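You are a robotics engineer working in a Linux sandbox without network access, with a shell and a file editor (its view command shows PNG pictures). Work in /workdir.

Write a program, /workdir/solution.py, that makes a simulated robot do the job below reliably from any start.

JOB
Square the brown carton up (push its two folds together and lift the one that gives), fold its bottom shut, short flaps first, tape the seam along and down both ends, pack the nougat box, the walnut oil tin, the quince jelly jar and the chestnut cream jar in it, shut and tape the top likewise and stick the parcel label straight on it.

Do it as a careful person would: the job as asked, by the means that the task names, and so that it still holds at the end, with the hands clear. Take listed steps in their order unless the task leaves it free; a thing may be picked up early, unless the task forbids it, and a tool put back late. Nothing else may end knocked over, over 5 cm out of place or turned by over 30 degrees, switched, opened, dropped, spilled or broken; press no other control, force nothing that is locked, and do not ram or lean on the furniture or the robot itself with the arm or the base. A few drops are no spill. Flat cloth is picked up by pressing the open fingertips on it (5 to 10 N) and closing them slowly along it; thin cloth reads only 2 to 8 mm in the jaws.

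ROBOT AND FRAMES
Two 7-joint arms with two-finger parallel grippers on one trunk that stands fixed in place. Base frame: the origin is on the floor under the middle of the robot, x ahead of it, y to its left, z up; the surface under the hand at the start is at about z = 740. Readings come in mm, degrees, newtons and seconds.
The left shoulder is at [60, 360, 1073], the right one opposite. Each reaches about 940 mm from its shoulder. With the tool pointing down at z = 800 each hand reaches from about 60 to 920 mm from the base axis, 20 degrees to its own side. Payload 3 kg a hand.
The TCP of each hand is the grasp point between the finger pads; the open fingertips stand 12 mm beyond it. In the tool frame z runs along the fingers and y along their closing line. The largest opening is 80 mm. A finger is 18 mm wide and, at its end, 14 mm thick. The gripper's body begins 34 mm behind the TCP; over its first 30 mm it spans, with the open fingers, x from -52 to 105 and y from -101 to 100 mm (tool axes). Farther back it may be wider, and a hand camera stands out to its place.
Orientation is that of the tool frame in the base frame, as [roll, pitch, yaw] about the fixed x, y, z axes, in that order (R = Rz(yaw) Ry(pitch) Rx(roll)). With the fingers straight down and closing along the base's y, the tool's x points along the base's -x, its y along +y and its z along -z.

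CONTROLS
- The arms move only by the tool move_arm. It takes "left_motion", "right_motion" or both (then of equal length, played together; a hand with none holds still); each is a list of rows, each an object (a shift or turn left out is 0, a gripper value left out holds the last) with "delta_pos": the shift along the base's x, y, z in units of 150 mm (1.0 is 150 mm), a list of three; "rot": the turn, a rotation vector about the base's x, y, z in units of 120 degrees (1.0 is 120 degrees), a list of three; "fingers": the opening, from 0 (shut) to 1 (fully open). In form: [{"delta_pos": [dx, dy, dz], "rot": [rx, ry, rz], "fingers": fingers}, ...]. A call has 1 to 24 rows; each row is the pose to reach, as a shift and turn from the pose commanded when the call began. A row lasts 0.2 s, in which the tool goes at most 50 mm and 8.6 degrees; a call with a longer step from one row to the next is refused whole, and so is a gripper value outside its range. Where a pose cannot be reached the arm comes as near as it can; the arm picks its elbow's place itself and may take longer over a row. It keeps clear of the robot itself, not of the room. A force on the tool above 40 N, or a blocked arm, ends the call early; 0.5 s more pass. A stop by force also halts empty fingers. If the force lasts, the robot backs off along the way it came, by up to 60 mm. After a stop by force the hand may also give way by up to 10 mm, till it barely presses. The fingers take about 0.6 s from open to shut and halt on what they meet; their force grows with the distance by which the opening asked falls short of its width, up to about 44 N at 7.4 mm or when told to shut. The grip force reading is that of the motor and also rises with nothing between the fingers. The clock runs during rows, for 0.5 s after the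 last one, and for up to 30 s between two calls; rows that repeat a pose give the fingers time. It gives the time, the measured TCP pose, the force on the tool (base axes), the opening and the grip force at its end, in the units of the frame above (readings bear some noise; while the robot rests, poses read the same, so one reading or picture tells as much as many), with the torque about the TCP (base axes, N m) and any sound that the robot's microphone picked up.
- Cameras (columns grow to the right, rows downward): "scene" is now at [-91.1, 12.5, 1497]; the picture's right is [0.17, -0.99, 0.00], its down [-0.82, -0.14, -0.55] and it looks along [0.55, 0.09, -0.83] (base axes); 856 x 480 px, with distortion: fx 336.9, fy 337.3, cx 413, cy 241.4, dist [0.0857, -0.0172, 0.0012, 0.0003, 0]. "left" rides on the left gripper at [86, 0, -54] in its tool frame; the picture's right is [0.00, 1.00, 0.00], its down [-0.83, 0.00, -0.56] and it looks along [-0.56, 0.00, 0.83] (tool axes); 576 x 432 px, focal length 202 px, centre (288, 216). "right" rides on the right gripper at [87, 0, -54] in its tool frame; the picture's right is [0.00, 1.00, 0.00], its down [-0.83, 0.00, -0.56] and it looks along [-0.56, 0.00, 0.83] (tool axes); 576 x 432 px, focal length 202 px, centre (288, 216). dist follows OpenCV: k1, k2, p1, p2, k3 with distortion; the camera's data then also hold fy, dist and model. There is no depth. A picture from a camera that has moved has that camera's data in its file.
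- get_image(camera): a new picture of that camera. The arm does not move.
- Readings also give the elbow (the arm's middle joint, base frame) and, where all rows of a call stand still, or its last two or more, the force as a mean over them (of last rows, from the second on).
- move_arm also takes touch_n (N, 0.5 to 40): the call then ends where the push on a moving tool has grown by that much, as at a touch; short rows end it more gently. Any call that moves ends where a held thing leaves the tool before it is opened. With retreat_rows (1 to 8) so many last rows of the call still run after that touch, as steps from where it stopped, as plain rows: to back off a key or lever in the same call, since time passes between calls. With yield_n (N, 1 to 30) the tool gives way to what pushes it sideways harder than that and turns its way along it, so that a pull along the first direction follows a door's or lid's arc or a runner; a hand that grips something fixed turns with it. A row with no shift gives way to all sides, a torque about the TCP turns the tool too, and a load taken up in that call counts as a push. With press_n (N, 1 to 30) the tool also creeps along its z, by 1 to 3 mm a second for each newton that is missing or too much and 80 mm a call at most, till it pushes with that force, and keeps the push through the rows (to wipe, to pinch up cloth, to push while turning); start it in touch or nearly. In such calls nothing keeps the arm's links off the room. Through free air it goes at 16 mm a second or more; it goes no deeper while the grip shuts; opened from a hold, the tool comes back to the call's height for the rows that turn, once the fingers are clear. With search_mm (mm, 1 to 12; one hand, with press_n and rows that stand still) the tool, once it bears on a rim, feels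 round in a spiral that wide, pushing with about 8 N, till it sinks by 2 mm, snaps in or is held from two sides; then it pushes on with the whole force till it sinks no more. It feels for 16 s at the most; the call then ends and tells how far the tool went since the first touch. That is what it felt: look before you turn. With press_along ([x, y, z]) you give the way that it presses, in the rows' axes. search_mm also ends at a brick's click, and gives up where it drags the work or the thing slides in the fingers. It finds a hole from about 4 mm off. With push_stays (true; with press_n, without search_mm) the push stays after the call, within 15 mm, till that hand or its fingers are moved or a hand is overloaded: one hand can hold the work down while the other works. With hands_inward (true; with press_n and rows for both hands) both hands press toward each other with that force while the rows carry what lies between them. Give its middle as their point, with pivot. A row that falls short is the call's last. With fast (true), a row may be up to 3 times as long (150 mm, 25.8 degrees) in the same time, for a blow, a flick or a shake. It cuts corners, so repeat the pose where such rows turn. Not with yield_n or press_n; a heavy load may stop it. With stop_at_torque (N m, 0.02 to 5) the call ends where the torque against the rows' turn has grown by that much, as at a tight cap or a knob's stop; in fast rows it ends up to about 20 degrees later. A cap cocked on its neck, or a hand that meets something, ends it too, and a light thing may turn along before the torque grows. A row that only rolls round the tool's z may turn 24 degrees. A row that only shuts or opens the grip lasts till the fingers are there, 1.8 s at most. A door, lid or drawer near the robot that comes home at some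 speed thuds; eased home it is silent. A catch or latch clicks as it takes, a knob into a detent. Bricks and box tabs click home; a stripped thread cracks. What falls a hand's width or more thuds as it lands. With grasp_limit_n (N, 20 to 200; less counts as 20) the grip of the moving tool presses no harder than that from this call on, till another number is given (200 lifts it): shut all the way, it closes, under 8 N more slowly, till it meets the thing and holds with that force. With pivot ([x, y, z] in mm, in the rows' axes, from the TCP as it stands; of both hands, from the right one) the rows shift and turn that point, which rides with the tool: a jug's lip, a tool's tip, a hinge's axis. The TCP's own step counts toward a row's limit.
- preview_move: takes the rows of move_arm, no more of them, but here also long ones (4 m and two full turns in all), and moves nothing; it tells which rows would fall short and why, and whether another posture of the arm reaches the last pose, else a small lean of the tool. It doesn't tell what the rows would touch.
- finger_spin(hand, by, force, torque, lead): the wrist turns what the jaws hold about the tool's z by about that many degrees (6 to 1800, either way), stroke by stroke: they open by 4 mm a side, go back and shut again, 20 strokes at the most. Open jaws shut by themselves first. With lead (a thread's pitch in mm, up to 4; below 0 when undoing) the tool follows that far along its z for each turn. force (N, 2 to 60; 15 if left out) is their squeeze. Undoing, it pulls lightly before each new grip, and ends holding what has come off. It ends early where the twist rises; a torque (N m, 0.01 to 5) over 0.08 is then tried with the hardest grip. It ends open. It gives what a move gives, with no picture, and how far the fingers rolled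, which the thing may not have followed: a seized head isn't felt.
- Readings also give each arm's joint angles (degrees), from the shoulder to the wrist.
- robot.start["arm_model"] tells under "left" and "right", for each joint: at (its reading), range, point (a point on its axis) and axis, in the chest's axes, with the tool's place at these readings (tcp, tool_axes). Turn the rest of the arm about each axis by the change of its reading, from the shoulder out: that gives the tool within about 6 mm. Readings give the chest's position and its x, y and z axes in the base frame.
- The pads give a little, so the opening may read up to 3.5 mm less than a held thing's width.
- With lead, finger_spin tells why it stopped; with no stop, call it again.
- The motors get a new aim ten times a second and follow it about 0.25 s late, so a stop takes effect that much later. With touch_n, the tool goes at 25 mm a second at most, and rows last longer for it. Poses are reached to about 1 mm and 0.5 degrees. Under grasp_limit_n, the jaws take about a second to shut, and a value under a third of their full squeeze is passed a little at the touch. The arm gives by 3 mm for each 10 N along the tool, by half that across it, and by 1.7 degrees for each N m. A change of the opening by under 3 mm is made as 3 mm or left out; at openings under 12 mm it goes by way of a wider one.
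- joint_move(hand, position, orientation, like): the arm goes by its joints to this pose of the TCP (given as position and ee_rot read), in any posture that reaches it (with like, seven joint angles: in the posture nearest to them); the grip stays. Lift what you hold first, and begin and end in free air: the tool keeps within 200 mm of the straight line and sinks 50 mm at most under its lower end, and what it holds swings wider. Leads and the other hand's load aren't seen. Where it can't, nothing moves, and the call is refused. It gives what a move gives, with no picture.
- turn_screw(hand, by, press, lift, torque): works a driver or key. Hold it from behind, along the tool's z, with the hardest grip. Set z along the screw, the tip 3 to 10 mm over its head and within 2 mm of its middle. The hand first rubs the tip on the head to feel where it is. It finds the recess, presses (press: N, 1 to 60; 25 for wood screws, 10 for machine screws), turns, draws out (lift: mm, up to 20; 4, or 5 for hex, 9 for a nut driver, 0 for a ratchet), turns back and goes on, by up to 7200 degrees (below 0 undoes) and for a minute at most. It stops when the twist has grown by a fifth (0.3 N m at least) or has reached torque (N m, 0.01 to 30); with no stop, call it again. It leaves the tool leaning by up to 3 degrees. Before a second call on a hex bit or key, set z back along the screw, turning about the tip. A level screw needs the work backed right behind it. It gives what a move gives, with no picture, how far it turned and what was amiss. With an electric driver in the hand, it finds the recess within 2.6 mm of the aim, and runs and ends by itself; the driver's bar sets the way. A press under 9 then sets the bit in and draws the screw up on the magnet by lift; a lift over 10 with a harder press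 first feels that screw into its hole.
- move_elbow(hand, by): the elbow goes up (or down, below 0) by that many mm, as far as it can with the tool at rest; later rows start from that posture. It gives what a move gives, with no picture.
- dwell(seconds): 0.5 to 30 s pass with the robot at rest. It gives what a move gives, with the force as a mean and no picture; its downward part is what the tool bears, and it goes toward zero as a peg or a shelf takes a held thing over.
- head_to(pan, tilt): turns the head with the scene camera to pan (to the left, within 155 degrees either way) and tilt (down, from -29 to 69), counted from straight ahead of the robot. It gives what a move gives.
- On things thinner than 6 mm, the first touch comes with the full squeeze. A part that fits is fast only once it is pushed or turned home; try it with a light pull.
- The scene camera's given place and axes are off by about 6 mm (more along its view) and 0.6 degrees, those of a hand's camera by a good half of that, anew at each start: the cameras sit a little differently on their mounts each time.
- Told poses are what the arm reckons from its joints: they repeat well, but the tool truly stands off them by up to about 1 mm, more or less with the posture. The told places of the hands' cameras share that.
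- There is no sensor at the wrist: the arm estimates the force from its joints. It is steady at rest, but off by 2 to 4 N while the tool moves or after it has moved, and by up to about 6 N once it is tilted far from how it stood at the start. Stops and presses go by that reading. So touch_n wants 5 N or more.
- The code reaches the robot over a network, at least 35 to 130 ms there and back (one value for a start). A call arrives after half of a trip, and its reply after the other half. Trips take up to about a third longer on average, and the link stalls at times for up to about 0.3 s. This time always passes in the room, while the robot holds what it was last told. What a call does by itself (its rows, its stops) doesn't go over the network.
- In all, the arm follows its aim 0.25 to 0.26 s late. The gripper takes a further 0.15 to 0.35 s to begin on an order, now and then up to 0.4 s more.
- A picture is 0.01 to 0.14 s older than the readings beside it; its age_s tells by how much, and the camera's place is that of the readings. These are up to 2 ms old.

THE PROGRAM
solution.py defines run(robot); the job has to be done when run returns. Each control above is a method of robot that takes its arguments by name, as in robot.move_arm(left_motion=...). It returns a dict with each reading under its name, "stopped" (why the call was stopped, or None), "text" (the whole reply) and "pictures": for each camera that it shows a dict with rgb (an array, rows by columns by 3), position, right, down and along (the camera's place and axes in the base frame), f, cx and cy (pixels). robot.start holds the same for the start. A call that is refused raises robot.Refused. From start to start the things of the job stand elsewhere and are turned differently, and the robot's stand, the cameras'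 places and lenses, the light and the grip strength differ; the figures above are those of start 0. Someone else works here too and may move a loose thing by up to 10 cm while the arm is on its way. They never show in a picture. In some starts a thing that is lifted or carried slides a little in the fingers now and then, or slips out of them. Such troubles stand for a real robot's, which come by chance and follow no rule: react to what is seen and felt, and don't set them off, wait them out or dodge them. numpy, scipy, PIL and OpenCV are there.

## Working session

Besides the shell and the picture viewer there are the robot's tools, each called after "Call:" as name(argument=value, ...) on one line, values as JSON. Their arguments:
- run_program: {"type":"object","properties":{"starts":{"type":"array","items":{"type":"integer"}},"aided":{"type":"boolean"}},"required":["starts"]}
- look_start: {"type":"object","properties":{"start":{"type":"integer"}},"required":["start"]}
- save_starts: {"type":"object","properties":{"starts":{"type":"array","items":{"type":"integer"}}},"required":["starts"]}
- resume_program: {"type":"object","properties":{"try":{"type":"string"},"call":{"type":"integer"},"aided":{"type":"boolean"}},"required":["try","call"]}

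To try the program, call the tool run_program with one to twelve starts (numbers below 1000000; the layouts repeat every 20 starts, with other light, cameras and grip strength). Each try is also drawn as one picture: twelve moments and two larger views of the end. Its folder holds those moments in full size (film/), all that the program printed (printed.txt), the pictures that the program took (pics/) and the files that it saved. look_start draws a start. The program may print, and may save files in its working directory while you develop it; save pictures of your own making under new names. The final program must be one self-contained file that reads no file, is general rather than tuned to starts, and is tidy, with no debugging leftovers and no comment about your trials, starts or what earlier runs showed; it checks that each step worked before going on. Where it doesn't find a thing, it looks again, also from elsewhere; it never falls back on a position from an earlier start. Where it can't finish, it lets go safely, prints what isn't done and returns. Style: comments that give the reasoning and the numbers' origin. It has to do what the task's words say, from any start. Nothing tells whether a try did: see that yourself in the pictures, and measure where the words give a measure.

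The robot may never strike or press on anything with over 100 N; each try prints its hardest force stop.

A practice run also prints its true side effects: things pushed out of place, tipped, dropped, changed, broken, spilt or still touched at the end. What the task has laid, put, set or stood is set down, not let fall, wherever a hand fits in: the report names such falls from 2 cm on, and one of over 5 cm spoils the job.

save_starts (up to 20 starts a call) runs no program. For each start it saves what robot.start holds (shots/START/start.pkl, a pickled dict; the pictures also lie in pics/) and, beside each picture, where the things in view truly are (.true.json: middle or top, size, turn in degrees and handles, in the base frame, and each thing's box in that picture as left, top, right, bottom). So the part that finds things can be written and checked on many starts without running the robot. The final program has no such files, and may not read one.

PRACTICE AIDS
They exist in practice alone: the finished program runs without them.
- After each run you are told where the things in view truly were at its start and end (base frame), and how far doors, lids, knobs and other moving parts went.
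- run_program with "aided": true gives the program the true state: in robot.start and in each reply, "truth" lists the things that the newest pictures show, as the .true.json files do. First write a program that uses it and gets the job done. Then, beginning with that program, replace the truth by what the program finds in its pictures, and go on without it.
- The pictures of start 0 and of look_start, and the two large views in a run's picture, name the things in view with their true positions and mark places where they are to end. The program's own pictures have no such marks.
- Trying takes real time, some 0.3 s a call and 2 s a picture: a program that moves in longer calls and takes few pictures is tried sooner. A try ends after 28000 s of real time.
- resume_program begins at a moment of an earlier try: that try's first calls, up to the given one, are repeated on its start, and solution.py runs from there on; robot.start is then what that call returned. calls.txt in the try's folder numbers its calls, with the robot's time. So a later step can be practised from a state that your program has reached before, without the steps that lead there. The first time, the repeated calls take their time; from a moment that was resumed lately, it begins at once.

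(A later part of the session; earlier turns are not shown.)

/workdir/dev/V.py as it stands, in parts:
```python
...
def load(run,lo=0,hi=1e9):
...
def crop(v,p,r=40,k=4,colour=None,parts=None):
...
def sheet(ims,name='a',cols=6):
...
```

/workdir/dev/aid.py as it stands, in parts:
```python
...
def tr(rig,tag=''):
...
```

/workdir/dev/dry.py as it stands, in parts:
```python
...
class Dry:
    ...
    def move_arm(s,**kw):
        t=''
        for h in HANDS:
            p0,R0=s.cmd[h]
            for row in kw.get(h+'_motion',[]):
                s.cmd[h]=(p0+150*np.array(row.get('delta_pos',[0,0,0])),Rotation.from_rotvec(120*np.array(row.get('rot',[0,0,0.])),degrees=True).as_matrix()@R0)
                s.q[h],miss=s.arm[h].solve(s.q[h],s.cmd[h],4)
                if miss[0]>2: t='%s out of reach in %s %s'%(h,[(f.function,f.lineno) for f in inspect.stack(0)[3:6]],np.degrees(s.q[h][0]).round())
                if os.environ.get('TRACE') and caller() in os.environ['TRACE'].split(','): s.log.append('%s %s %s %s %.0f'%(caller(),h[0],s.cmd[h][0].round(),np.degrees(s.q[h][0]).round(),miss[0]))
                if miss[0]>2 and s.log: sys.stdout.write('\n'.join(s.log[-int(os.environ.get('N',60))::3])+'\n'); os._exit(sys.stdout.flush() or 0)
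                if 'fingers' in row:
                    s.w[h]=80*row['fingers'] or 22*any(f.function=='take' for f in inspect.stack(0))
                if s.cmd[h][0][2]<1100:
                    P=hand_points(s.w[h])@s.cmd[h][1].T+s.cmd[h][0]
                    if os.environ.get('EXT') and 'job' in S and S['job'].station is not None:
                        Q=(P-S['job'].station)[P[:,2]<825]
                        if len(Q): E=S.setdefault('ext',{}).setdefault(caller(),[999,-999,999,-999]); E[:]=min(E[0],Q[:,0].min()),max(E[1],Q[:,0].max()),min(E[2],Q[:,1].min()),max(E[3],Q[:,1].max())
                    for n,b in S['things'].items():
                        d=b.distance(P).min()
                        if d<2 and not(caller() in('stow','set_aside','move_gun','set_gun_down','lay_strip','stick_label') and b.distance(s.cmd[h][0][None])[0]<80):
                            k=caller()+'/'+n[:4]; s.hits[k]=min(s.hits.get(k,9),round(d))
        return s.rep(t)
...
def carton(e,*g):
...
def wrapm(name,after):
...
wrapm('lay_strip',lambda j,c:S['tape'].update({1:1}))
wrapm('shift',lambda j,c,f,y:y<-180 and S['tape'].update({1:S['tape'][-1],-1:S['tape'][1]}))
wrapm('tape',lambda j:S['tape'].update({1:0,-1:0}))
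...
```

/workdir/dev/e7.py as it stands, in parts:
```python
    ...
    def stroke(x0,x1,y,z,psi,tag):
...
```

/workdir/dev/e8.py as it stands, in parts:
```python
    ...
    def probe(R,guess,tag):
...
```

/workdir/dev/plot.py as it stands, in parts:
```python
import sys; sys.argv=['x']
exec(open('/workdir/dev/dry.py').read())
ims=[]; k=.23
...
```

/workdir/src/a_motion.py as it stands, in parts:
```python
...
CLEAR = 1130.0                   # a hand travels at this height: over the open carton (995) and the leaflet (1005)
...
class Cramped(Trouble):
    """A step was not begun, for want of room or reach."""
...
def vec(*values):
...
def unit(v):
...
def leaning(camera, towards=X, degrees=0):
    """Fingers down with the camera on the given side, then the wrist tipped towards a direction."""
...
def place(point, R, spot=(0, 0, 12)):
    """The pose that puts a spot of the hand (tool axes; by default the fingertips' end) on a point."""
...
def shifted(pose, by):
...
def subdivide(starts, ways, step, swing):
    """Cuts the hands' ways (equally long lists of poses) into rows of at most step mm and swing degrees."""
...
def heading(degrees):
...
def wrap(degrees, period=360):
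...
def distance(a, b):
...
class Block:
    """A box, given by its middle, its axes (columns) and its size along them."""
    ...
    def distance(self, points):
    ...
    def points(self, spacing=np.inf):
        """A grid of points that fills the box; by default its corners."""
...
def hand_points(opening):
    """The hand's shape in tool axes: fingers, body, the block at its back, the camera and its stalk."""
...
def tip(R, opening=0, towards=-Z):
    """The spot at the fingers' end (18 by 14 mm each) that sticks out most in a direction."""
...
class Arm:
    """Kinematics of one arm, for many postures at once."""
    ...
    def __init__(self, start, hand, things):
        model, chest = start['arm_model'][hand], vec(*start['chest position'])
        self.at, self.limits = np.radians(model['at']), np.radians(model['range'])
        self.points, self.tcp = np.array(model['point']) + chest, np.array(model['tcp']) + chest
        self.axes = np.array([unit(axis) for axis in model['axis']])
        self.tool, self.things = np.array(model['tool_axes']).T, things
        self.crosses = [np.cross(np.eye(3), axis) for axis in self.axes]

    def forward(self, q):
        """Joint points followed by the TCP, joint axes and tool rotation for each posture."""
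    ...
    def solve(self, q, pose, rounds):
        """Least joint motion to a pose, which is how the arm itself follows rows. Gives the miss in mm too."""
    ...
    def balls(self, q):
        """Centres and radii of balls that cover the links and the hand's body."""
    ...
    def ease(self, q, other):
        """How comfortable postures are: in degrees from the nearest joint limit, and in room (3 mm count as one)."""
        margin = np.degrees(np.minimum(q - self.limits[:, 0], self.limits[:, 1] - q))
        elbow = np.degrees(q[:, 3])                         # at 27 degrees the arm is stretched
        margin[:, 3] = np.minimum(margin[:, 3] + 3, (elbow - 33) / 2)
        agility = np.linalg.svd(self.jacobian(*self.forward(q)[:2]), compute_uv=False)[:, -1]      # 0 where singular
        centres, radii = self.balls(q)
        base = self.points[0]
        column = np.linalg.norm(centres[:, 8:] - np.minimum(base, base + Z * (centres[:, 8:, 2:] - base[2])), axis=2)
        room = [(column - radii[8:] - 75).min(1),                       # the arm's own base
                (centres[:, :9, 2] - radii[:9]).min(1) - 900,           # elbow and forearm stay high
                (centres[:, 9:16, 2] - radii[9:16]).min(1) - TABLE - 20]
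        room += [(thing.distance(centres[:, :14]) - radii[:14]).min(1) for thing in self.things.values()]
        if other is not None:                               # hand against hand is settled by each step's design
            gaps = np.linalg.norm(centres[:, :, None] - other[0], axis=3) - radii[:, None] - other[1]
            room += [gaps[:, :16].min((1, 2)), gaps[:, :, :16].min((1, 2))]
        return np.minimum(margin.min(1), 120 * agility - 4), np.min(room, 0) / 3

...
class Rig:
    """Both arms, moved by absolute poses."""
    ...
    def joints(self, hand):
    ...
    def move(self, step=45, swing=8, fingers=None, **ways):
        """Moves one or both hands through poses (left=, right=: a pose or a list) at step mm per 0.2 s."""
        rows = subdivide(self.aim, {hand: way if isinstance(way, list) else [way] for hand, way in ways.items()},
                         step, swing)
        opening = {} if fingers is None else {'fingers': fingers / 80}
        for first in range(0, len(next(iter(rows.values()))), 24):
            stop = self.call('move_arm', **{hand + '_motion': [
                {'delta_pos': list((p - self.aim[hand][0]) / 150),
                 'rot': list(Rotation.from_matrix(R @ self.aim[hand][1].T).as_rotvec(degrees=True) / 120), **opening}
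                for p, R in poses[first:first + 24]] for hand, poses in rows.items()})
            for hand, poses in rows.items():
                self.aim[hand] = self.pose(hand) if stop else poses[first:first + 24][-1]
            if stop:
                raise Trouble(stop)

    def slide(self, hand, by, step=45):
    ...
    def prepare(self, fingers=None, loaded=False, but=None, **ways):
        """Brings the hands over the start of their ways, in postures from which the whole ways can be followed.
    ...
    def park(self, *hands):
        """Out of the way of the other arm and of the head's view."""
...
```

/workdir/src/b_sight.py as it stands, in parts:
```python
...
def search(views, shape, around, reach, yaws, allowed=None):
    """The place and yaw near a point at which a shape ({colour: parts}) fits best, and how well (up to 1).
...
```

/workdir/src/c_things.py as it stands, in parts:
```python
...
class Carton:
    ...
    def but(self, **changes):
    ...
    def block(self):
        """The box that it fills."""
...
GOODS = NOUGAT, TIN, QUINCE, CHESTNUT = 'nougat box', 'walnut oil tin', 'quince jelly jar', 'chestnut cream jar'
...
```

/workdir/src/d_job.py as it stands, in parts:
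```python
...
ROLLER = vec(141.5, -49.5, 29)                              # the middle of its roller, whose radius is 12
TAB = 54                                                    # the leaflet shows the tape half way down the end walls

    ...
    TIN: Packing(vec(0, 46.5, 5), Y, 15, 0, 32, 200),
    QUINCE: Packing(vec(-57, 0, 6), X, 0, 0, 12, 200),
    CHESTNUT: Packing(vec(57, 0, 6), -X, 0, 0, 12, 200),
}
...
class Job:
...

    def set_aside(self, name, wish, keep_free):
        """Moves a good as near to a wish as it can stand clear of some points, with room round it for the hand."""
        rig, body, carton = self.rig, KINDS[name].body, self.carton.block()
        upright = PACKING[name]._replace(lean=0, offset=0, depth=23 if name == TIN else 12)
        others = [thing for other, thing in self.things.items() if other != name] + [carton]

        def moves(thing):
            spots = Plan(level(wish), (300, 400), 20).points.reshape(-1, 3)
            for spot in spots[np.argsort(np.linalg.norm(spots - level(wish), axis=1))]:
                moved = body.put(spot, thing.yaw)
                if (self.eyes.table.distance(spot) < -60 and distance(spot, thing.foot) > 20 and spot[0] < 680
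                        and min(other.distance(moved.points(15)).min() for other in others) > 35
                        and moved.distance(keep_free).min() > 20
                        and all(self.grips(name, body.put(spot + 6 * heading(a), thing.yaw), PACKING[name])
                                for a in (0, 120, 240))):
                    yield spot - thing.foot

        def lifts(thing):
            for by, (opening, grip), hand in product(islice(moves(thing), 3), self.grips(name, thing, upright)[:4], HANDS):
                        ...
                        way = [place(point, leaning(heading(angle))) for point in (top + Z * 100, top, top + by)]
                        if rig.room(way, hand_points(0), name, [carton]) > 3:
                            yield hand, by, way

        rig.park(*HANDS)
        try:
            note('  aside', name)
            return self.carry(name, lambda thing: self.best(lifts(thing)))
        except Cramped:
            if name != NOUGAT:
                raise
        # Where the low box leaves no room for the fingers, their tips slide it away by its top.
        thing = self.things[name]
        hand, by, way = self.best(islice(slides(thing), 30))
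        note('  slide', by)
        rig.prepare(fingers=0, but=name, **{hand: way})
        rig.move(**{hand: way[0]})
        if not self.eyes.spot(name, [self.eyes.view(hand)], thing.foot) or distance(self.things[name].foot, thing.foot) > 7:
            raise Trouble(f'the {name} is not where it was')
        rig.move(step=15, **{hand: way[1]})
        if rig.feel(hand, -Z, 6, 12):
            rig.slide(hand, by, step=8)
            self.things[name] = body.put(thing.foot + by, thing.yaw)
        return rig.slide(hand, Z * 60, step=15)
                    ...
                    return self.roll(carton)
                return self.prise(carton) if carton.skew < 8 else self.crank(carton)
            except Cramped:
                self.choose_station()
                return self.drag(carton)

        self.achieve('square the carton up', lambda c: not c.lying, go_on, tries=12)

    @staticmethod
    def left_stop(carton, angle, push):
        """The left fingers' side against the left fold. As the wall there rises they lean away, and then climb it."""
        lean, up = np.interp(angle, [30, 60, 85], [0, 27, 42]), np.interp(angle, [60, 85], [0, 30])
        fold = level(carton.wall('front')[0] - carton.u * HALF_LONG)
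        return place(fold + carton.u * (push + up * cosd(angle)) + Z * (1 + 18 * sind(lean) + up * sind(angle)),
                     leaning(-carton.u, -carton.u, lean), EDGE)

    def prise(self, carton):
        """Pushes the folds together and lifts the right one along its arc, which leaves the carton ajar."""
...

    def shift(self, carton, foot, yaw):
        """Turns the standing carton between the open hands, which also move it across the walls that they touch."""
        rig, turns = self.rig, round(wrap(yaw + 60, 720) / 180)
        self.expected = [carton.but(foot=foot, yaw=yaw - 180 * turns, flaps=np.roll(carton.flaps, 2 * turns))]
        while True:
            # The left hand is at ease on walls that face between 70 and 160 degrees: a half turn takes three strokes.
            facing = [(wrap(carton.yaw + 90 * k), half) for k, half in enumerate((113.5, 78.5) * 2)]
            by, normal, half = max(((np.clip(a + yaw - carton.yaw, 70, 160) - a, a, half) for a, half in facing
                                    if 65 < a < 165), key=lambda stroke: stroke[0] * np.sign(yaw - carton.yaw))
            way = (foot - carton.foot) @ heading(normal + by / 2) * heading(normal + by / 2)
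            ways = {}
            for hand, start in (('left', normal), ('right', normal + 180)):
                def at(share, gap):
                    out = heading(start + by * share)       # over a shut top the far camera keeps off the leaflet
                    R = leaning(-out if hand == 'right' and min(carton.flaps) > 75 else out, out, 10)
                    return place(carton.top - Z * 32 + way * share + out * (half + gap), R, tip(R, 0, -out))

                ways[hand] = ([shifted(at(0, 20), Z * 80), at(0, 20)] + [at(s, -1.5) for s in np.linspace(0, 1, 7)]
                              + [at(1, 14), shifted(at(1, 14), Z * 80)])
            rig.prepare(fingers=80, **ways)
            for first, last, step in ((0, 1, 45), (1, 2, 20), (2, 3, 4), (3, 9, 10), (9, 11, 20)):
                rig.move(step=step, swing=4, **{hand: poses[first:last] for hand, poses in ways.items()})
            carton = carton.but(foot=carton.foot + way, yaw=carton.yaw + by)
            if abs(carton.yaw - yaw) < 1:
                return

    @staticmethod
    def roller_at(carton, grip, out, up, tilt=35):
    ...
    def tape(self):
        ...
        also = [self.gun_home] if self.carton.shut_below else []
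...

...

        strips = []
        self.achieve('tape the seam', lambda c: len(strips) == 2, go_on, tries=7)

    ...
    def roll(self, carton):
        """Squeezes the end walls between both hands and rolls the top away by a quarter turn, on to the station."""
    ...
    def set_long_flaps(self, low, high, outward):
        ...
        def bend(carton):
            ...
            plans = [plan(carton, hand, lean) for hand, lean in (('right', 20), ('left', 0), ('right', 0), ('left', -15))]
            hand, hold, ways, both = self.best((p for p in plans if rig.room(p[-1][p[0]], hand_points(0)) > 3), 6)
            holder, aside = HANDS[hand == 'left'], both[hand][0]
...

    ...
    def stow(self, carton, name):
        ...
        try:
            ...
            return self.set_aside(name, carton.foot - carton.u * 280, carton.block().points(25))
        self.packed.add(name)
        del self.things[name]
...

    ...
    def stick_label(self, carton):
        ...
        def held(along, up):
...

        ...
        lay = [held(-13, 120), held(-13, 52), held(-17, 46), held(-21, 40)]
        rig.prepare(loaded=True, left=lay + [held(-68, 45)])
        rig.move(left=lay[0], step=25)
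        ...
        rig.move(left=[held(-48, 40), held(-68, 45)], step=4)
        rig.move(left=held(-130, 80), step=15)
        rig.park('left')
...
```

View /workdir/runs/084_start6/film.png

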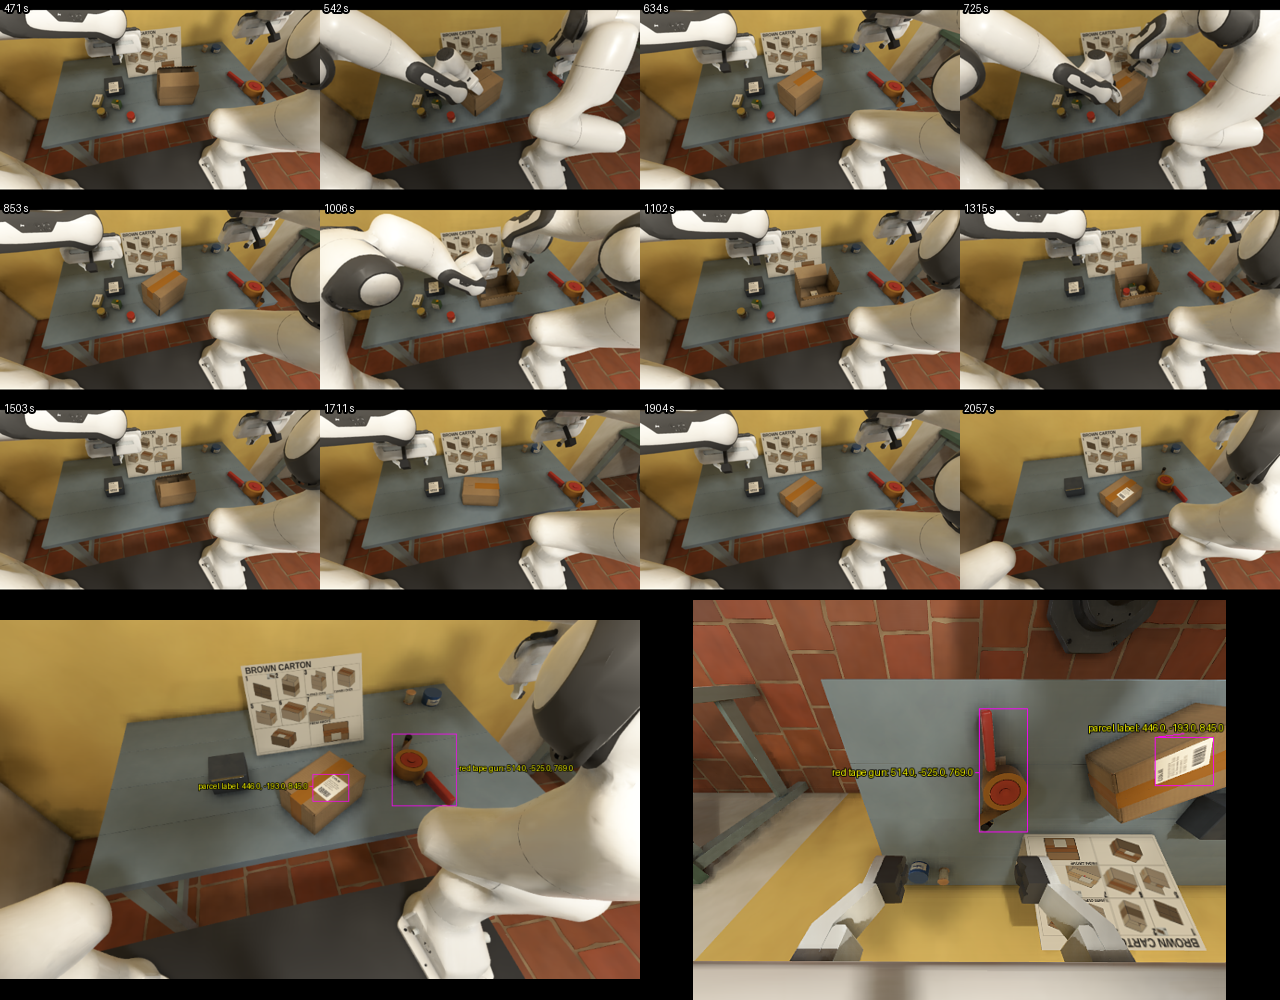

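```bash
cd /workdir && sed -n '340,346p;683,688p;845,848p' runs/084*/calls.txt | cut -c1-260; cat > /tmp/t.py <<'E'
exec(open('/workdir/dev/V.py').read())
V=load('084')
ims=[]
for v in V:
    if v.name=='right' and any(a<v.n<b for a,b in ((309,326),(437,454),(858,876),(987,1005))):
        T=v.truth; c=(vec(*T['brown carton left wall']['centre'])+T['brown carton right wall']['centre'])/2
        p=c+heading(-60)*113+Z*30
        print(v.n,c); ims.append(crop(v,p,50,4))
sheet(ims,cols=4)
E
python3 /tmp/t.py
```

```text
340 655.1 s move_arm
341 656.8 s move_arm
342 659.5 s joint_move
343 663.0 s joint_move
344 664.4 s move_arm
345 665.9 s move_arm
346 666.7 s move_arm
683 1287.8 s move_arm
684 1291.6 s move_arm
685 1295.6 s move_arm
686 1298.7 s move_arm
687 1300.3 s move_arm
688 1301.9 s move_arm
845 1595.1 s move_arm
846 1596.2 s move_arm
847 1599.4 s move_arm
848 1604.2 s move_arm
323 [ 484. -171.  866.]
451 [ 479. -194.  866.]
873 [ 482.5 -173.5  792. ]
1002 [ 479.  -177.5  792. ]
```

View /workdir/v/a.png

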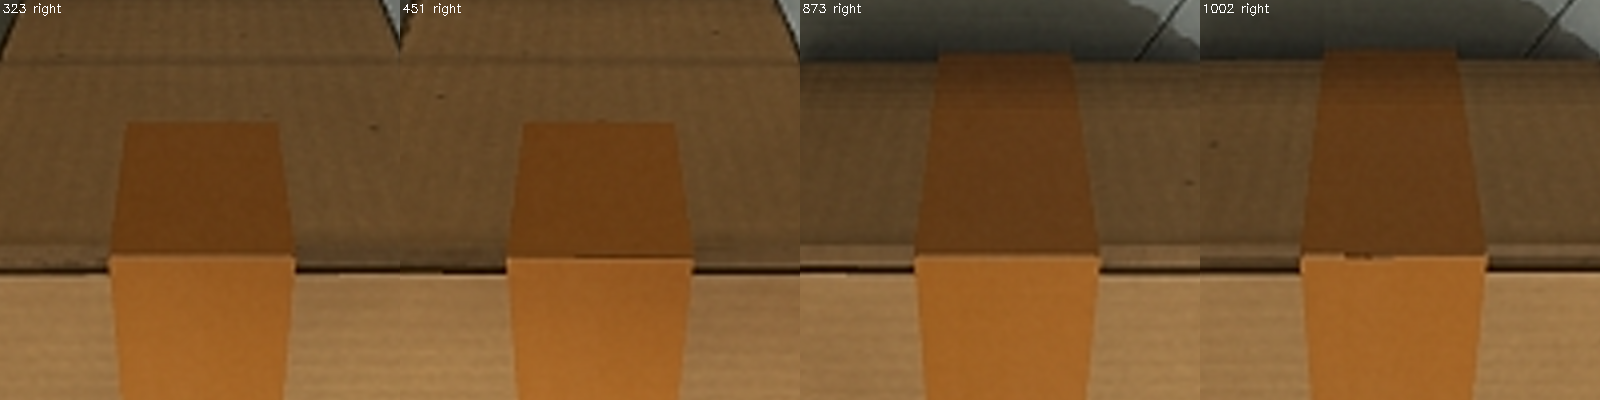

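```bash
cd /workdir && cat dev/fitself.py; ls runs | tr '\n' ' ' | cut -c1-300; grep -l "would meet" runs/*/printed.txt runs/*/log.txt 2>/dev/null | tr '\n' ' '; grep -n "plan" runs/084*/log.txt | sed -n '60,64p'; grep -n -B12 "TROUBLE bend" runs/084*/log.txt | grep plan
```

```text
import pickle,re,numpy as np
exec(open('src/a_motion.py').read())
from scipy.optimize import least_squares
out,start=pickle.load(open('runs/069_start6/probe.pkl','rb'))
A={h:Arm(start,h) for h in HANDS}
S=[]
for o in out:
    m=re.search(r'\(row (\d+): the arm would meet the other arm; short by ([\d.]+) mm and ([\d.]+)',o['t'])
    if not m or int(m[1])<3: continue
    d=o['tgt']-o['mid']; p=o['mid']+d*(int(m[1])-1)/22-unit(d)*float(m[2])
    q=o['ql']
    for pose in subdivide({'l':o['pl']},{'l':[(o['mid'],o['R']),(p,o['R'])]},40,8)['l']: q,_=A['left'].solve(q,pose,2)
    S.append((q[0],o['qr'][0],float(m[2])))
print(len(S),np.unique([s[2] for s in S]))
FL=A['left'].forward(np.array([s[0] for s in S])); FR=A['right'].forward(np.array([s[1] for s in S]))
def balls(F,p):
    pts,ax,tool=F; C=[];r=[]
    T=lambda *v:pts[:,7]+tool@vec(*v)
    for s in np.linspace(-1,1,5): C.append(T(0,s*p[0],p[1])); r.append(p[2])
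    for s in(-1,1): C.append(T(p[3],s*p[13],p[4])); r.append(p[5])
    C.append(T(0,0,p[6])); r.append(p[7])
    for z in(-130,-170,-210,p[14]): C.append(T(0,0,z)); r.append(p[8])
    C.append(T(p[11],0,-60)); r.append(p[12])
    for s in np.linspace(0,1,3): C.append(pts[:,4]+s*(pts[:,6]-pts[:,4])); r.append(p[9])
    for s in np.linspace(0,1,7): C.append(pts[:,3]+s*(pts[:,4]-pts[:,3])); r.append(p[10])
    return np.stack(C,1),np.array(r)
def gaps(p):
    (a,ra),(b,rb)=balls(FL,p),balls(FR,p)
    return np.linalg.norm(a[:,:,None]-b[:,None],axis=3)-ra[:,None]-rb
p0=np.array([70,-65,40,86,-60,40,-10,25,55,65,65,-30,30,15,-230.])
f=least_squares(lambda p:np.r_[gaps(p).min((1,2)),(p-p0)*.1],p0,loss='soft_l1',f_scale=4); print(f.x.round()); g=gaps(f.x); m=g.min((1,2)); print(np.percentile(m,[0,5,25,50,75,95,100]).round(1))
import collections; print(collections.Counter(tuple(sorted(np.unravel_index(x.argmin(),x.shape))) for x in g).most_common(12).__repr__().replace('np.int64',''))
(a,ra),(b,rb)=A['left'].balls(np.array([s[0] for s in S])),A['right'].balls(np.array([s[1] for s in S]))
print('old',np.percentile((np.linalg.norm(a[:,:,None]-b[:,None],axis=3)-ra[:,None]-rb).min((1,2)),[0,5,25,50,75,95,100]).round(1))
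print(A['left'].points.round(),A['left'].tcp)
002_start1 003_start0 004_start12 005_start12 006_start6 007_start6 008_start6 009_start6 010_start6 011_start6 012_start6 013_start6 014_start12 015_start6 016_start6 017_start6 018_start6 019_start6 020_start6 021_start6 022_start6 023_start6 024_start6 025_start6 026_start6 027_start6 028_start6 
runs/080_start6/printed.txt runs/084_start6/printed.txt runs/005_start12/log.txt runs/018_start6/log.txt runs/066_start6/log.txt runs/068_start6/log.txt runs/069_start6/log.txt runs/080_start6/log.txt runs/084_start6/log.txt 231:  plan left (34, False, array([ 42., -11.,  -0., 122.,  -0.,  69.,  42.]))
246:  plan left (34, False, array([-31., -31.,   0., 140.,   0.,  71., -31.]))
247:  plan right (34, True, array([-32., -25.,  -5., 135.,  -2.,  69., -36.]))
249:  plan left (18, False, array([ 18.,  -8.,  -4., 117.,  -1.,  83.,   0.]))
254:  plan right (34, True, array([-29., -23.,  -0., 134.,  -0.,  69., -29.]))
322-  plan left (34, False, array([-31., -31.,   0., 140.,   0.,  71., -31.]))
323-  plan right (34, True, array([-34., -25.,  -4., 135.,  -2.,  69., -37.]))
325-  plan right (6, False, array([ 98., -74., -72., 101., -62.,  87., -68.]))
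326-  plan left (15, False, array([ 54.,  15.,  -0.,  94., -18.,  60.,  61.]))
```

```bash
cd /workdir && cat > dev/p8.py <<'E'
import pickle
note=lambda *a:None
def run(robot):
    rig=Rig(robot); rig.park('left'); out=[]
    rig.prepare(right=[(vec(520,-360,CLEAR),leaning(-X))])
    p0,R0=rig.aim['right']; base=vec(60,-360,0)
    for z in (800,900,1000,1100):
      for az in (0,50):
        for cam,lean in ((-X,0),(-Y,0),(Y,0),(-Y,30),(Y,55),(-X,25)):
            R=leaning(cam,-X,lean); mid=base+heading(az)*(480+lean*3)+Z*z; tgt=base+heading(az)*150+Z*z
            poses=[(mid,R)]+[(mid+(tgt-mid)*k/22,R) for k in range(1,23)]
            rows=[{'delta_pos':list((p-p0)/150),'rot':list(Rotation.from_matrix(Q@R0.T).as_rotvec(degrees=True)/120)} for p,Q in poses]
            t=robot.preview_move(right_motion=rows)['text']
            out.append(dict(t=t,mid=mid,tgt=tgt,R=R,p0=(p0,R0),q=rig.joints('right'),tag=(z,az,cam[:2].tolist(),lean)))
    pickle.dump((out,{k:v for k,v in robot.start.items() if k not in('pictures','truth')}),open('probe.pkl','wb'))
E
cat src/a_motion.py dev/p8.py > solution.py
```

```text
(no output)
```

Call:
run_program(starts=[6], aided=true)

```text
start 6: the program ran to its end; ended at 11 s after 52 calls; force stops 0; side effects: none; picture: runs/085_start6/film.png
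truly, at the start (base frame, mm): brown carton middle [485.0, -125.0, 742.0], turned -90.0 degrees; nougat box middle [549.0, 222.0, 757.0], turned -14.0 degrees; brown carton inside top [440.0, -125.0, 818.0], turned -90.0 degrees; walnut oil tin middle [487.0, 105.0, 773.0], turned -118.0 degrees; quince jelly jar middle [373.0, 29.0, 771.0], turned -16.0 degrees; chestnut cream jar middle [436.0, 193.0, 771.0], turned 61.0 degrees; parcel label middle [593.0, 110.0, 815.0], turned -90.0 degrees; brown carton back top flap middle [574.0, -275.0, 751.0], turned to 0.0 degrees (shut 90.0, open 0.0); brown carton back wall middle [485.0, -275.0, 751.0], turned to 178.0 degrees (shut 90.0, open 0.0); label feeder middle [631.0, 110.0, 777.0], turned -90.0 degrees; leaflet middle [834.0, -200.0, 873.0], turned -90.0 degrees; brown carton front top flap middle [574.0, -125.0, 742.0], turned to 0.0 degrees (shut 90.0, open 0.0); brown carton left top flap middle [570.0, -90.0, 748.0], turned to 0.0 degrees (shut 90.0, open 0.0); brown carton back bottom flap middle [396.0, -275.0, 751.0], turned to 0.0 degrees (shut 90.0, open 0.0); brown carton left wall middle [485.0, -90.0, 748.0], turned to 2.0 degrees (shut 90.0, open 0.0); red tape gun middle [514.0, -526.0, 769.0], turned 10.0 degrees
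truly, at the end (base frame, mm): brown carton middle [485.0, -125.0, 742.0], turned -90.0 degrees; nougat box middle [549.0, 222.0, 757.0], turned -14.0 degrees; brown carton inside top [440.0, -125.0, 818.0], turned -90.0 degrees; walnut oil tin middle [487.0, 105.0, 773.0], turned -118.0 degrees; quince jelly jar middle [373.0, 29.0, 771.0], turned -16.0 degrees; chestnut cream jar middle [436.0, 193.0, 771.0], turned 61.0 degrees; parcel label middle [593.0, 110.0, 815.0], turned -90.0 degrees; brown carton back wall middle [485.0, -275.0, 751.0], turned to 178.0 degrees (shut 90.0, open 0.0); brown carton back top flap middle [574.0, -275.0, 751.0], turned to 0.0 degrees (shut 90.0, open 0.0); red tape gun middle [514.0, -526.0, 769.0], turned 10.0 degrees; brown carton back bottom flap middle [396.0, -275.0, 751.0], turned to 0.0 degrees (shut 90.0, open 0.0)
truly, parts that move: brown carton back top flap turns from 90 (shut) to 0 (open) degrees: 0 at the start, 0 to 0 on the way, 0 at the end; brown carton back wall turns from 90 (shut) to 0 (open) degrees: 178 at the start, 178 to 178 on the way, 178 at the end; brown carton front top flap turns from 90 (shut) to 0 (open) degrees: 0 at the start, 0 to 0 on the way, 0 at the end; brown carton left top flap turns from 90 (shut) to 0 (open) degrees: 0 at the start, 0 to 0 on the way, 0 at the end; brown carton back bottom flap turns from 90 (shut) to 0 (open) degrees: 0 at the start, 0 to 0 on the way, 0 at the end; brown carton left wall turns from 90 (shut) to 0 (open) degrees: 2 at the start, 2 to 2 on the way, 2 at the end; brown carton front bottom flap turns from 90 (shut) to 0 (open) degrees: 0 at the start, 0 to 0 on the way, 0 at the end
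```

```bash
cd /workdir && cat > /tmp/t.py <<'E'
import pickle
exec(open('src/a_motion.py').read())
out,start=pickle.load(open('runs/085_start6/probe.pkl','rb')); A=Arm(start,'right',{})
for o in out:
    m=re.search(r'\(row (\d+): ([^;]*); short by ([\d.]+) mm',o['t'])
    if not m: print(o['tag'],o['t'][:80]); continue
    d=o['tgt']-o['mid']; p=o['mid']+d*(int(m[1])-1)/22-unit(d)*float(m[3])
    q=o['q']
    for pose in subdivide({'l':o['p0']},{'l':[(o['mid'],o['R']),(p,o['R'])]},40,8)['l']: q,_=A.solve(q,pose,2)
    H=hand_points(80)@o['R'].T+p-A.points[0]; C,r=A.balls(q); C=C[0]-A.points[0]
    col=lambda P:np.linalg.norm(P-np.minimum(0,P*Z),axis=1)
    g=col(C[8:])-r[8:]
    if 'body' in m[2] or 'itself' in m[2]: print(o['tag'],m[1],m[2][-16:],'r %.0f'%np.linalg.norm((p-A.points[0])[:2]),'hand %.0f'%col(H).min(),H[col(H).argmin()].round(),'balls %.0f #%d'%(g.min(),g.argmin()+8),'j4 %.0f'%np.degrees(q[0,3]))
    else: print(o['tag'],m[1],m[2][:30],'r %.0f hand %.0f balls %.0f'%(np.linalg.norm((p-A.points[0])[:2]),col(H).min(),g.min()))
E
python3 /tmp/t.py | sed 's/-0\.0/0/g;s/\.0//g'
```

```text
(800, 0, [-1, 0], 0) 18 joint 4 at its end (1 is at th r 239 hand 134 balls 116
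(800, 0, [0, -1], 0) 18 joint 4 at its end (1 is at th r 239 hand 138 balls 116
(800, 0, [0, 1], 0) 18 joint 4 at its end (1 is at th r 239 hand 138 balls 116
(800, 0, [0, -1], 30) 17 the robot's body r 278 hand 137 [ 137.   -0. -232.] balls 104 #9 j4 174
(800, 0, [0, 1], 55) 5 joint 5 at its end (1 is at th r 568 hand 423 balls 329
(800, 0, [-1, 0], 25) 17 the robot's body r 270 hand 142 [ 142.   -0. -248.] balls 111 #9 j4 174
(800, 50, [-1, 0], 0) 18 joint 4 at its end (1 is at th r 238 hand 156 balls 116
(800, 50, [0, -1], 0) 18 joint 4 at its end (1 is at th r 238 hand 152 balls 116
(800, 50, [0, 1], 0) 18 joint 4 at its end (1 is at th r 239 hand 171 balls 116
(800, 50, [0, -1], 30) 20 the robot's body r 224 hand 110 [  87.   67. -218.] balls 116 #8 j4 174
(800, 50, [0, 1], 55) 10 the robot's body r 465 hand 370 [ 155.  336. -295.] balls 239 #8 j4 140
(800, 50, [-1, 0], 25) 19 the robot's body r 227 hand 110 [  83.   73. -185.] balls 116 #8 j4 174
(900, 0, [-1, 0], 0) 17 joint 2, 4 at its end (1 is at r 255 hand 150 balls 116
(900, 0, [0, -1], 0) 17 joint 2, 4 at its end (1 is at r 255 hand 154 balls 116
(900, 0, [0, 1], 0) 17 joint 2, 4 at its end (1 is at r 255 hand 154 balls 116
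(900, 0, [0, -1], 30) 18 joint 4, 7 at its end (1 is at r 264 hand 123 balls 116
(900, 0, [0, 1], 55) 14 the robot's body r 363 hand 218 [ 218.   -0. -195.] balls 142 #8 j4 169
(900, 0, [-1, 0], 25) 15 joint 4, 6 at its end (1 is at r 307 hand 180 balls 116
(900, 50, [-1, 0], 0) 17 joint 2, 4 at its end (1 is at r 255 hand 172 balls 116
(900, 50, [0, -1], 0) 17 joint 2, 4 at its end (1 is at r 255 hand 168 balls 116
(900, 50, [0, 1], 0) 17 joint 2, 4 at its end (1 is at r 255 hand 186 balls 116
(900, 50, [0, -1], 30) 15 joint 4 at its end (1 is at th r 317 hand 201 balls 116
(900, 50, [0, 1], 55) 2 the robot's body r 629 hand 530 [ 260.  462. -195.] balls 350 #8 j4 122
(900, 50, [-1, 0], 25) 15 joint 4 at its end (1 is at th r 304 hand 187 balls 116
(1000, 0, [-1, 0], 0) 19 the robot's body r 224 hand 119 [119.  -0.  -6.] balls 116 #8 j4 174
(1000, 0, [0, -1], 0) 20 joint 2, 4 at its end (1 is at r 210 hand 109 balls 116
(1000, 0, [0, 1], 0) 20 joint 2, 4 at its end (1 is at r 211 hand 110 balls 116
(1000, 0, [0, -1], 30) 13 the robot's body r 349 hand 209 [209.  -0. -32.] balls 116 #8 j4 174
(1000, 0, [0, 1], 55) 17 joint 4, 5 at its end (1 is at r 304 hand 159 balls 119
(1000, 0, [-1, 0], 25) 14 the robot's body r 332 hand 205 [205.  -0. -48.] balls 116 #8 j4 174
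(1000, 50, [-1, 0], 0) 20 joint 2, 4 at its end (1 is at r 210 hand 130 balls 116
(1000, 50, [0, -1], 0) 20 joint 2, 4 at its end (1 is at r 210 hand 126 balls 116
(1000, 50, [0, 1], 0) 20 joint 2, 4 at its end (1 is at r 210 hand 145 balls 116
(1000, 50, [0, -1], 30) 16 the robot's body r 292 hand 176 [131. 118. -18.] balls 116 #8 j4 174
(1000, 50, [0, 1], 55) 3 the robot's body r 607 hand 508 [246. 445. -95.] balls 328 #8 j4 129
(1000, 50, [-1, 0], 25) 17 the robot's body r 278 hand 162 [116. 112.  15.] balls 116 #8 j4 174
(1100, 0, [-1, 0], 0) every row is in reach
(1100, 0, [0, -1], 0) every row is in reach
(1100, 0, [0, 1], 0) every row is in reach
(1100, 0, [0, -1], 30) 18 joint 2, 4 at its end (1 is at r 267 hand 143 balls 116
(1100, 0, [0, 1], 55) 14 joint 4 at its end (1 is at th r 363 hand 218 balls 214
(1100, 0, [-1, 0], 25) 19 joint 2, 4 at its end (1 is at r 240 hand 124 balls 116
(1100, 50, [-1, 0], 0) every row is in reach
(1100, 50, [0, -1], 0) every row is in reach
(1100, 50, [0, 1], 0) every row is in reach
(1100, 50, [0, -1], 30) every row is in reach
(1100, 50, [0, 1], 55) 3 the robot's body r 611 hand 512 [248. 448.   5.] balls 338 #8 j4 127
(1100, 50, [-1, 0], 25) 23 the robot's body r 158 hand 87 [69. 20. 49.] balls 98 #20 j4 174
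```

```bash
cd /workdir && cat runs/082*/log.txt runs/084*/log.txt | python3 -c "
import sys,re
act=''
for l in sys.stdin:
    if l.startswith(('ACT','==')): act=l.strip()[:40]
    m=re.match(r'  plan (\w+) \((\d+), (\w+), array\(\[(.*)\]',l)
    if m:
        q=[float(x) for x in m[4].split(',')]
        if abs(q[2])>35 or abs(q[4])>45 or int(m[2])<12: print(act,m[1],m[2],m[3][0],[int(x) for x in q])
"
```

```text
== 0 find everything and make room #0 0s right 20 F [-25, -25, 40, 129, 17, 71, 96]
== 0 find everything and make room #0 0s left 23 F [-83, -67, 76, 86, 67, 104, 95]
ACT square the carton up go_on #99 left 11 F [51, 17, -4, 87, 1, 76, -42]
ACT square the carton up go_on #120 left 10 T [49, 8, -5, 106, 26, 49, -59]
ACT square the carton up go_on #148 right 24 F [-37, -15, 0, 134, 53, 83, -69]
ACT square the carton up go_on #148 left 12 F [62, 0, -8, 123, 88, 7, -46]
ACT fold the long flaps fold_long #203 left 8 F [-6, -38, 47, 145, 52, 38, -39]
ACT tape the seam go_on #262 right 23 T [-20, -1, -5, 121, 81, 63, -76]
ACT tape the seam go_on #332 right 19 F [-27, 4, 43, 104, 3, 81, 35]
ACT tape the seam go_on #367 right 16 T [-23, -1, 39, 109, 6, 80, 33]
ACT tape the seam go_on #393 right 21 T [-21, 0, -6, 120, 80, 65, -76]
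ACT turn the carton over go_on #477 right 18 T [-15, -15, -15, 134, 53, 76, -64]
ACT turn the carton over go_on #477 left 6 F [53, 1, -4, 120, 110, 7, -77]
ACT turn the carton over go_on #496 right 10 T [-15, -19, -16, 138, 51, 76, -64]
ACT turn the carton over go_on #496 left 7 F [61, -3, -10, 127, 89, 8, -48]
ACT bend the long flaps bend #514 right 9 F [-22, -14, 2, 127, 21, 62, -121]
ACT bend the long flaps bend #514 left 9 F [54, 15, 0, 94, -18, 60, 61]
ACT pack the quince jelly jar <lambda> # left 11 F [5, -23, 36, 129, 14, 71, -145]
ACT pack the chestnut cream jar <lambda> right 22 F [-72, -58, 88, 78, 59, 98, 87]
ACT bend the long flaps bend #669 right 6 F [98, -74, -72, 101, -62, 87, -68]
ACT fold the long flaps fold_long #763 left 7 F [-14, -51, 55, 146, 63, 48, -41]
ACT tape the seam go_on #813 left 19 F [-2, -7, 52, 124, -5, 33, -189]
ACT tape the seam go_on #813 right 21 T [-25, 1, 0, 124, 84, 62, -81]
ACT tape the seam go_on #944 right 20 T [-21, 2, -4, 122, 83, 64, -81]
ACT tape the seam go_on #944 right 11 T [-18, 17, -19, 88, -18, 97, -48]
ACT stick the label on stick_label #1011 left 23 T [23, -23, 7, 146, -75, 23, -176]
ACT stick the label on stick_label #1011 left 21 F [-43, -26, 94, 119, 63, 27, 43]
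ACT stick the label on stick_label #1011 right 5 F [-6, -7, 1, 117, 20, 85, -130]
ACT stick the label on stick_label #1011 right 15 F [32, 51, -101, 103, 49, 90, 94]
```

```bash
cd /workdir && python3 - <<'E'
s=open('src/a_motion.py').read()
s=s.replace("""        self.crosses = [np.cross(np.eye(3), axis) for axis in self.axes]
""","""        self.crosses = [np.cross(np.eye(3), axis) for axis in self.axes]
        self.refused = []                                   # postures from which the robot would not go on
""")
s=s.replace("""        elbow = np.degrees(q[:, 3])                         # at 27 degrees the arm is stretched
        margin[:, 3] = np.minimum(margin[:, 3] + 3, (elbow - 33) / 2)
""","""        lean, roll, elbow = np.degrees(q[:, 1:4].T)         # the elbow stays on top; at 27 degrees it is stretched
        margin[:, 1:4] = np.minimum(margin[:, 1:4] + (0, 0, 3), np.c_[lean + 80, 115 - np.abs(roll), (elbow - 33) / 2])
        margin = np.column_stack([margin] + [np.degrees(np.abs(q - bad).max(1)) - 8 for bad in self.refused])
""")
s=s.replace("""                self.aim[hand] = self.pose(hand) if stop else poses[first:first + 24][-1]
""","""                self.aim[hand] = self.pose(hand) if stop else poses[first:first + 24][-1]
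                if stop and f'{hand} hand out of reach' in stop:
                    self.arms[hand].refused.append(self.joints(hand))
""")
open('src/a_motion.py','w').write(s)
s=open('src/d_job.py').read()
s=s.replace("TAB = 54   ","TAB = 46   ")
s=s.replace("if rig.room(p[-1][p[0]], hand_points(0)) > 3), 6)","if rig.room(p[-1][p[0]], hand_points(0)) > 3), 9)")
s=s.replace("vec(-57, 0, 6), X","vec(-55, 0, 9), X").replace("vec(57, 0, 6), -X","vec(55, 0, 9), -X")
a=s.index("    def shift(self"); b=s.index("    @staticmethod\n    def roller_at")
s=s[:a]+'''    def shift(self, carton, foot, yaw):
        """One stroke that turns the standing carton between the open hands towards a yaw.

        They also move it across the walls that they touch; along these it may slip. The left hand is at ease on
        walls that face between 70 and 160 degrees, so a half turn takes three strokes.
        """
        rig, wanted = self.rig, yaw - carton.yaw
        facing = [(wrap(carton.yaw + 90 * k), half) for k, half in enumerate((113.5, 78.5) * 2)]
        by, normal, half = max(((np.clip(a + wanted, 70, 160) - a, a, half) for a, half in facing if 62 < a < 168),
                               key=lambda stroke: stroke[0] * np.sign(wanted))
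        way = (foot - carton.foot) @ heading(normal + by / 2) * heading(normal + by / 2)
        self.expected = [carton.but(foot=carton.foot + way, yaw=carton.yaw + by).upright()]
        ways = {}
        for hand, start in (('left', normal), ('right', normal + 180)):
            def at(share, gap):
                out = heading(start + by * share)           # over a shut top the far camera keeps off the leaflet
                R = leaning(-out if hand == 'right' and min(carton.flaps) > 75 else out, out, 10)
                return place(carton.top - Z * 32 + way * share + out * (half + gap), R, tip(R, 0, -out))

            ways[hand] = ([shifted(at(0, 20), Z * 80), at(0, 20)] + [at(s, -1.5) for s in np.linspace(0, 1, 7)]
                          + [at(1, 14), shifted(at(1, 14), Z * 80)])
        rig.prepare(fingers=80, **ways)
        for first, last, step in ((0, 1, 45), (1, 2, 12), (2, 3, 4), (3, 6, 10), (6, 9, 10), (9, 11, 20)):
            rig.move(step=step, swing=4, **{hand: poses[first:last] for hand, poses in ways.items()})
            tr(rig, 'shift %d' % last)

'''+s[b:]
s=s.replace('''        rig.prepare(loaded=True, left=lay + [held(-68, 45)])''','''        rig.prepare(loaded=True, left=lay + [held(-68, 45), held(-130, 80), held(-130, 160)])''')
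s=s.replace("rig.move(left=held(-130, 80), step=15)","rig.move(left=[held(-130, 80), held(-130, 160)], step=15)")
s=s.replace('''        except Cramped:
            return self.set_aside(name, carton.foot - carton.u * 280, carton.block().points(25))
''','''        except Cramped:
            foot = self.things[name].foot
            for good in sorted(set(GOODS) - self.packed, key=lambda good: distance(self.things[good].foot, foot)):
                with suppress(Cramped):                     # where it can't be moved, its neighbours make way
                    room = Block(foot, (160, 160, 20) if good != name else (0, 0, 1000)).points(25)[:0 if good == name else None]
                    return self.set_aside(good, carton.foot - carton.u * 280, np.vstack([carton.block().points(25), room]))
            raise
''')
open('src/d_job.py','w').write(s)
E
grep -n "turns" src/d_job.py
```

```text
310:        """Two spread fingertips press the lying carton flat and take it to the station; it turns late, when clear."""
494:        """One stroke that turns the standing carton between the open hands towards a yaw.
```

```bash
cd /workdir && python3 - <<'E'
s=open('src/d_job.py').read()
s=s.replace('''        self.expected = [carton.but(foot=carton.foot + way, yaw=carton.yaw + by).upright()]
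''','''        turns = round((carton.yaw + by + 60) / 180)         # the walls are named anew as the back comes to the front
        self.expected = [carton.but(foot=carton.foot + way, yaw=carton.yaw + by - 180 * turns,
                                    flaps=np.roll(carton.flaps, 2 * turns))]
''')
a=s.index("            foot = self.things[name].foot\n            for good in sorted(set(GOODS)"); b=s.index("        self.packed.add(name)")
s=s[:a]+"            return self.set_aside(name, carton.foot - carton.u * 280, carton.block().points(25))\n"+s[b:]
s=s.replace('''    def set_aside(self, name, wish, keep_free):
''','''    def set_aside(self, name, wish, keep_free):
        """Moves a good or, if it is hemmed in, a neighbour of it."""
        foot = self.things[name].foot
        around = np.vstack([keep_free, Block(foot, (170, 170, 20)).points(25)])
        for good in sorted(set(GOODS) & set(self.things), key=lambda good: distance(self.things[good].foot, foot)):
            with suppress(Cramped):
                return self.move_good(good, *((wish, keep_free) if good == name else (self.things[good].foot, around)))
        raise Cramped(f'the {name} is hemmed in')

    def move_good(self, name, wish, keep_free):
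''')
s=s.replace("len(strips) == 2, go_on, tries=7)","len(strips) == 2, go_on, tries=11)")
open('src/d_job.py','w').write(s)
s=open('dev/dry.py').read()
s=s.replace("wrapm('shift',lambda j,c,f,y:y<-180 and S['tape']","wrapm('shift',lambda j,c,f,y:y<-180 and j.expected[0].yaw>c.yaw and S['tape']").replace("'set_aside','move_gun'","'move_good','move_gun'")
open('dev/dry.py','w').write(s)
E
dev/dd 0 4 12 5 9 13 15 19 6 14
```

```text
0 (52s): station [ 460. -270.] table; gun [ 670. -710.] -140; tape at [ 460. -170.] -60; stow:best0=0;   aside nougat box; gun [ 402. -414.] 13 | HITS {}
12 (60s): station [ 500. -230.] table; gun [ 640. -700.] -165; tape at [ 500. -170.] -60; stow:best0=0;   aside nougat box; move_good:best0=0;   slide [ -21. -134.]; stick_label1760:l 1; gun [ 453. -449.] 15 | HITS {}
9 (54s): station [ 490. -250.] table; gun [ 500. -750.] -165; tape at [ 490. -170.] -60; stow:best0=0;   aside nougat box; move_good:best0=0;   slide [ -7. 146.]; gun [ 562. -524.] 11 | HITS {}
15 (50s): station [ 490. -190.] table;   aside nougat box; move_good:best0=0;   slide [  0. 220.];   aside quince jelly jar; gun [ 510. -690.] -165; tape at [ 490. -170.] -60; stow:best0=0; gun [ 594. -615.] -8 | HITS {'crank/labe': -2}
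6 (48s): station [ 510. -270.] table; gun [ 470. -770.] -165; tape at [ 510. -170.] -60; gun [ 514. -526.] 10 | HITS {}
4 (79s): station [ 480. -240.] table; gun [ 440. -740.] -165; tape at [ 480. -170.] -60; stow:best0=0;   aside nougat box; move_good:best0=0;   aside walnut oil tin;   aside quince jelly jar;   slide [-71. -34.]; gun [ 420. -479.] 13 | HITS {}
5 (62s): station [ 460. -370.] table;   aside walnut oil tin; gun [ 420. -870.] -165; tape at [ 460. -190.] -60; stow:best0=0;   aside nougat box; move_good:best0=0;   slide [80. 97.]; stow:best4=4; bend:best4=0; TROUBLE bend the long flaps neither arm finds a way; GAVE UP could not bend the long flaps | HITS {}
13 (53s): station [ 500. -200.] table;   aside nougat box;   aside quince jelly jar; gun [ 500. -700.] -165; tape at [ 500. -170.] -60; stow:best0=0; gun [ 553. -542.] 19 | HITS {}
19 (68s): station [ 610. -230.] table;   aside walnut oil tin;   aside quince jelly jar;   aside chestnut cream jar; gun [ 650. -730.] -165; tape at [ 610. -170.] -60; stow:best0=0;   aside nougat box; move_good:best0=0;   slide [ -18. -142.]; stow:best12=0; stow:best24=2; stow1707:l 2; stow:best24=0; gun [ 698. -604.] 13 | HITS {}
14 (51s): station [ 480. -340.] table; gun [ 440. -840.] -165; tape at [ 480. -170.] -60; stow:best0=0;   aside nougat box; move_good:best0=0;   slide [ 111. -135.]; bend:best4=4; gun [ 413. -573.] -2 | HITS {'move_good/labe': 2}
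```

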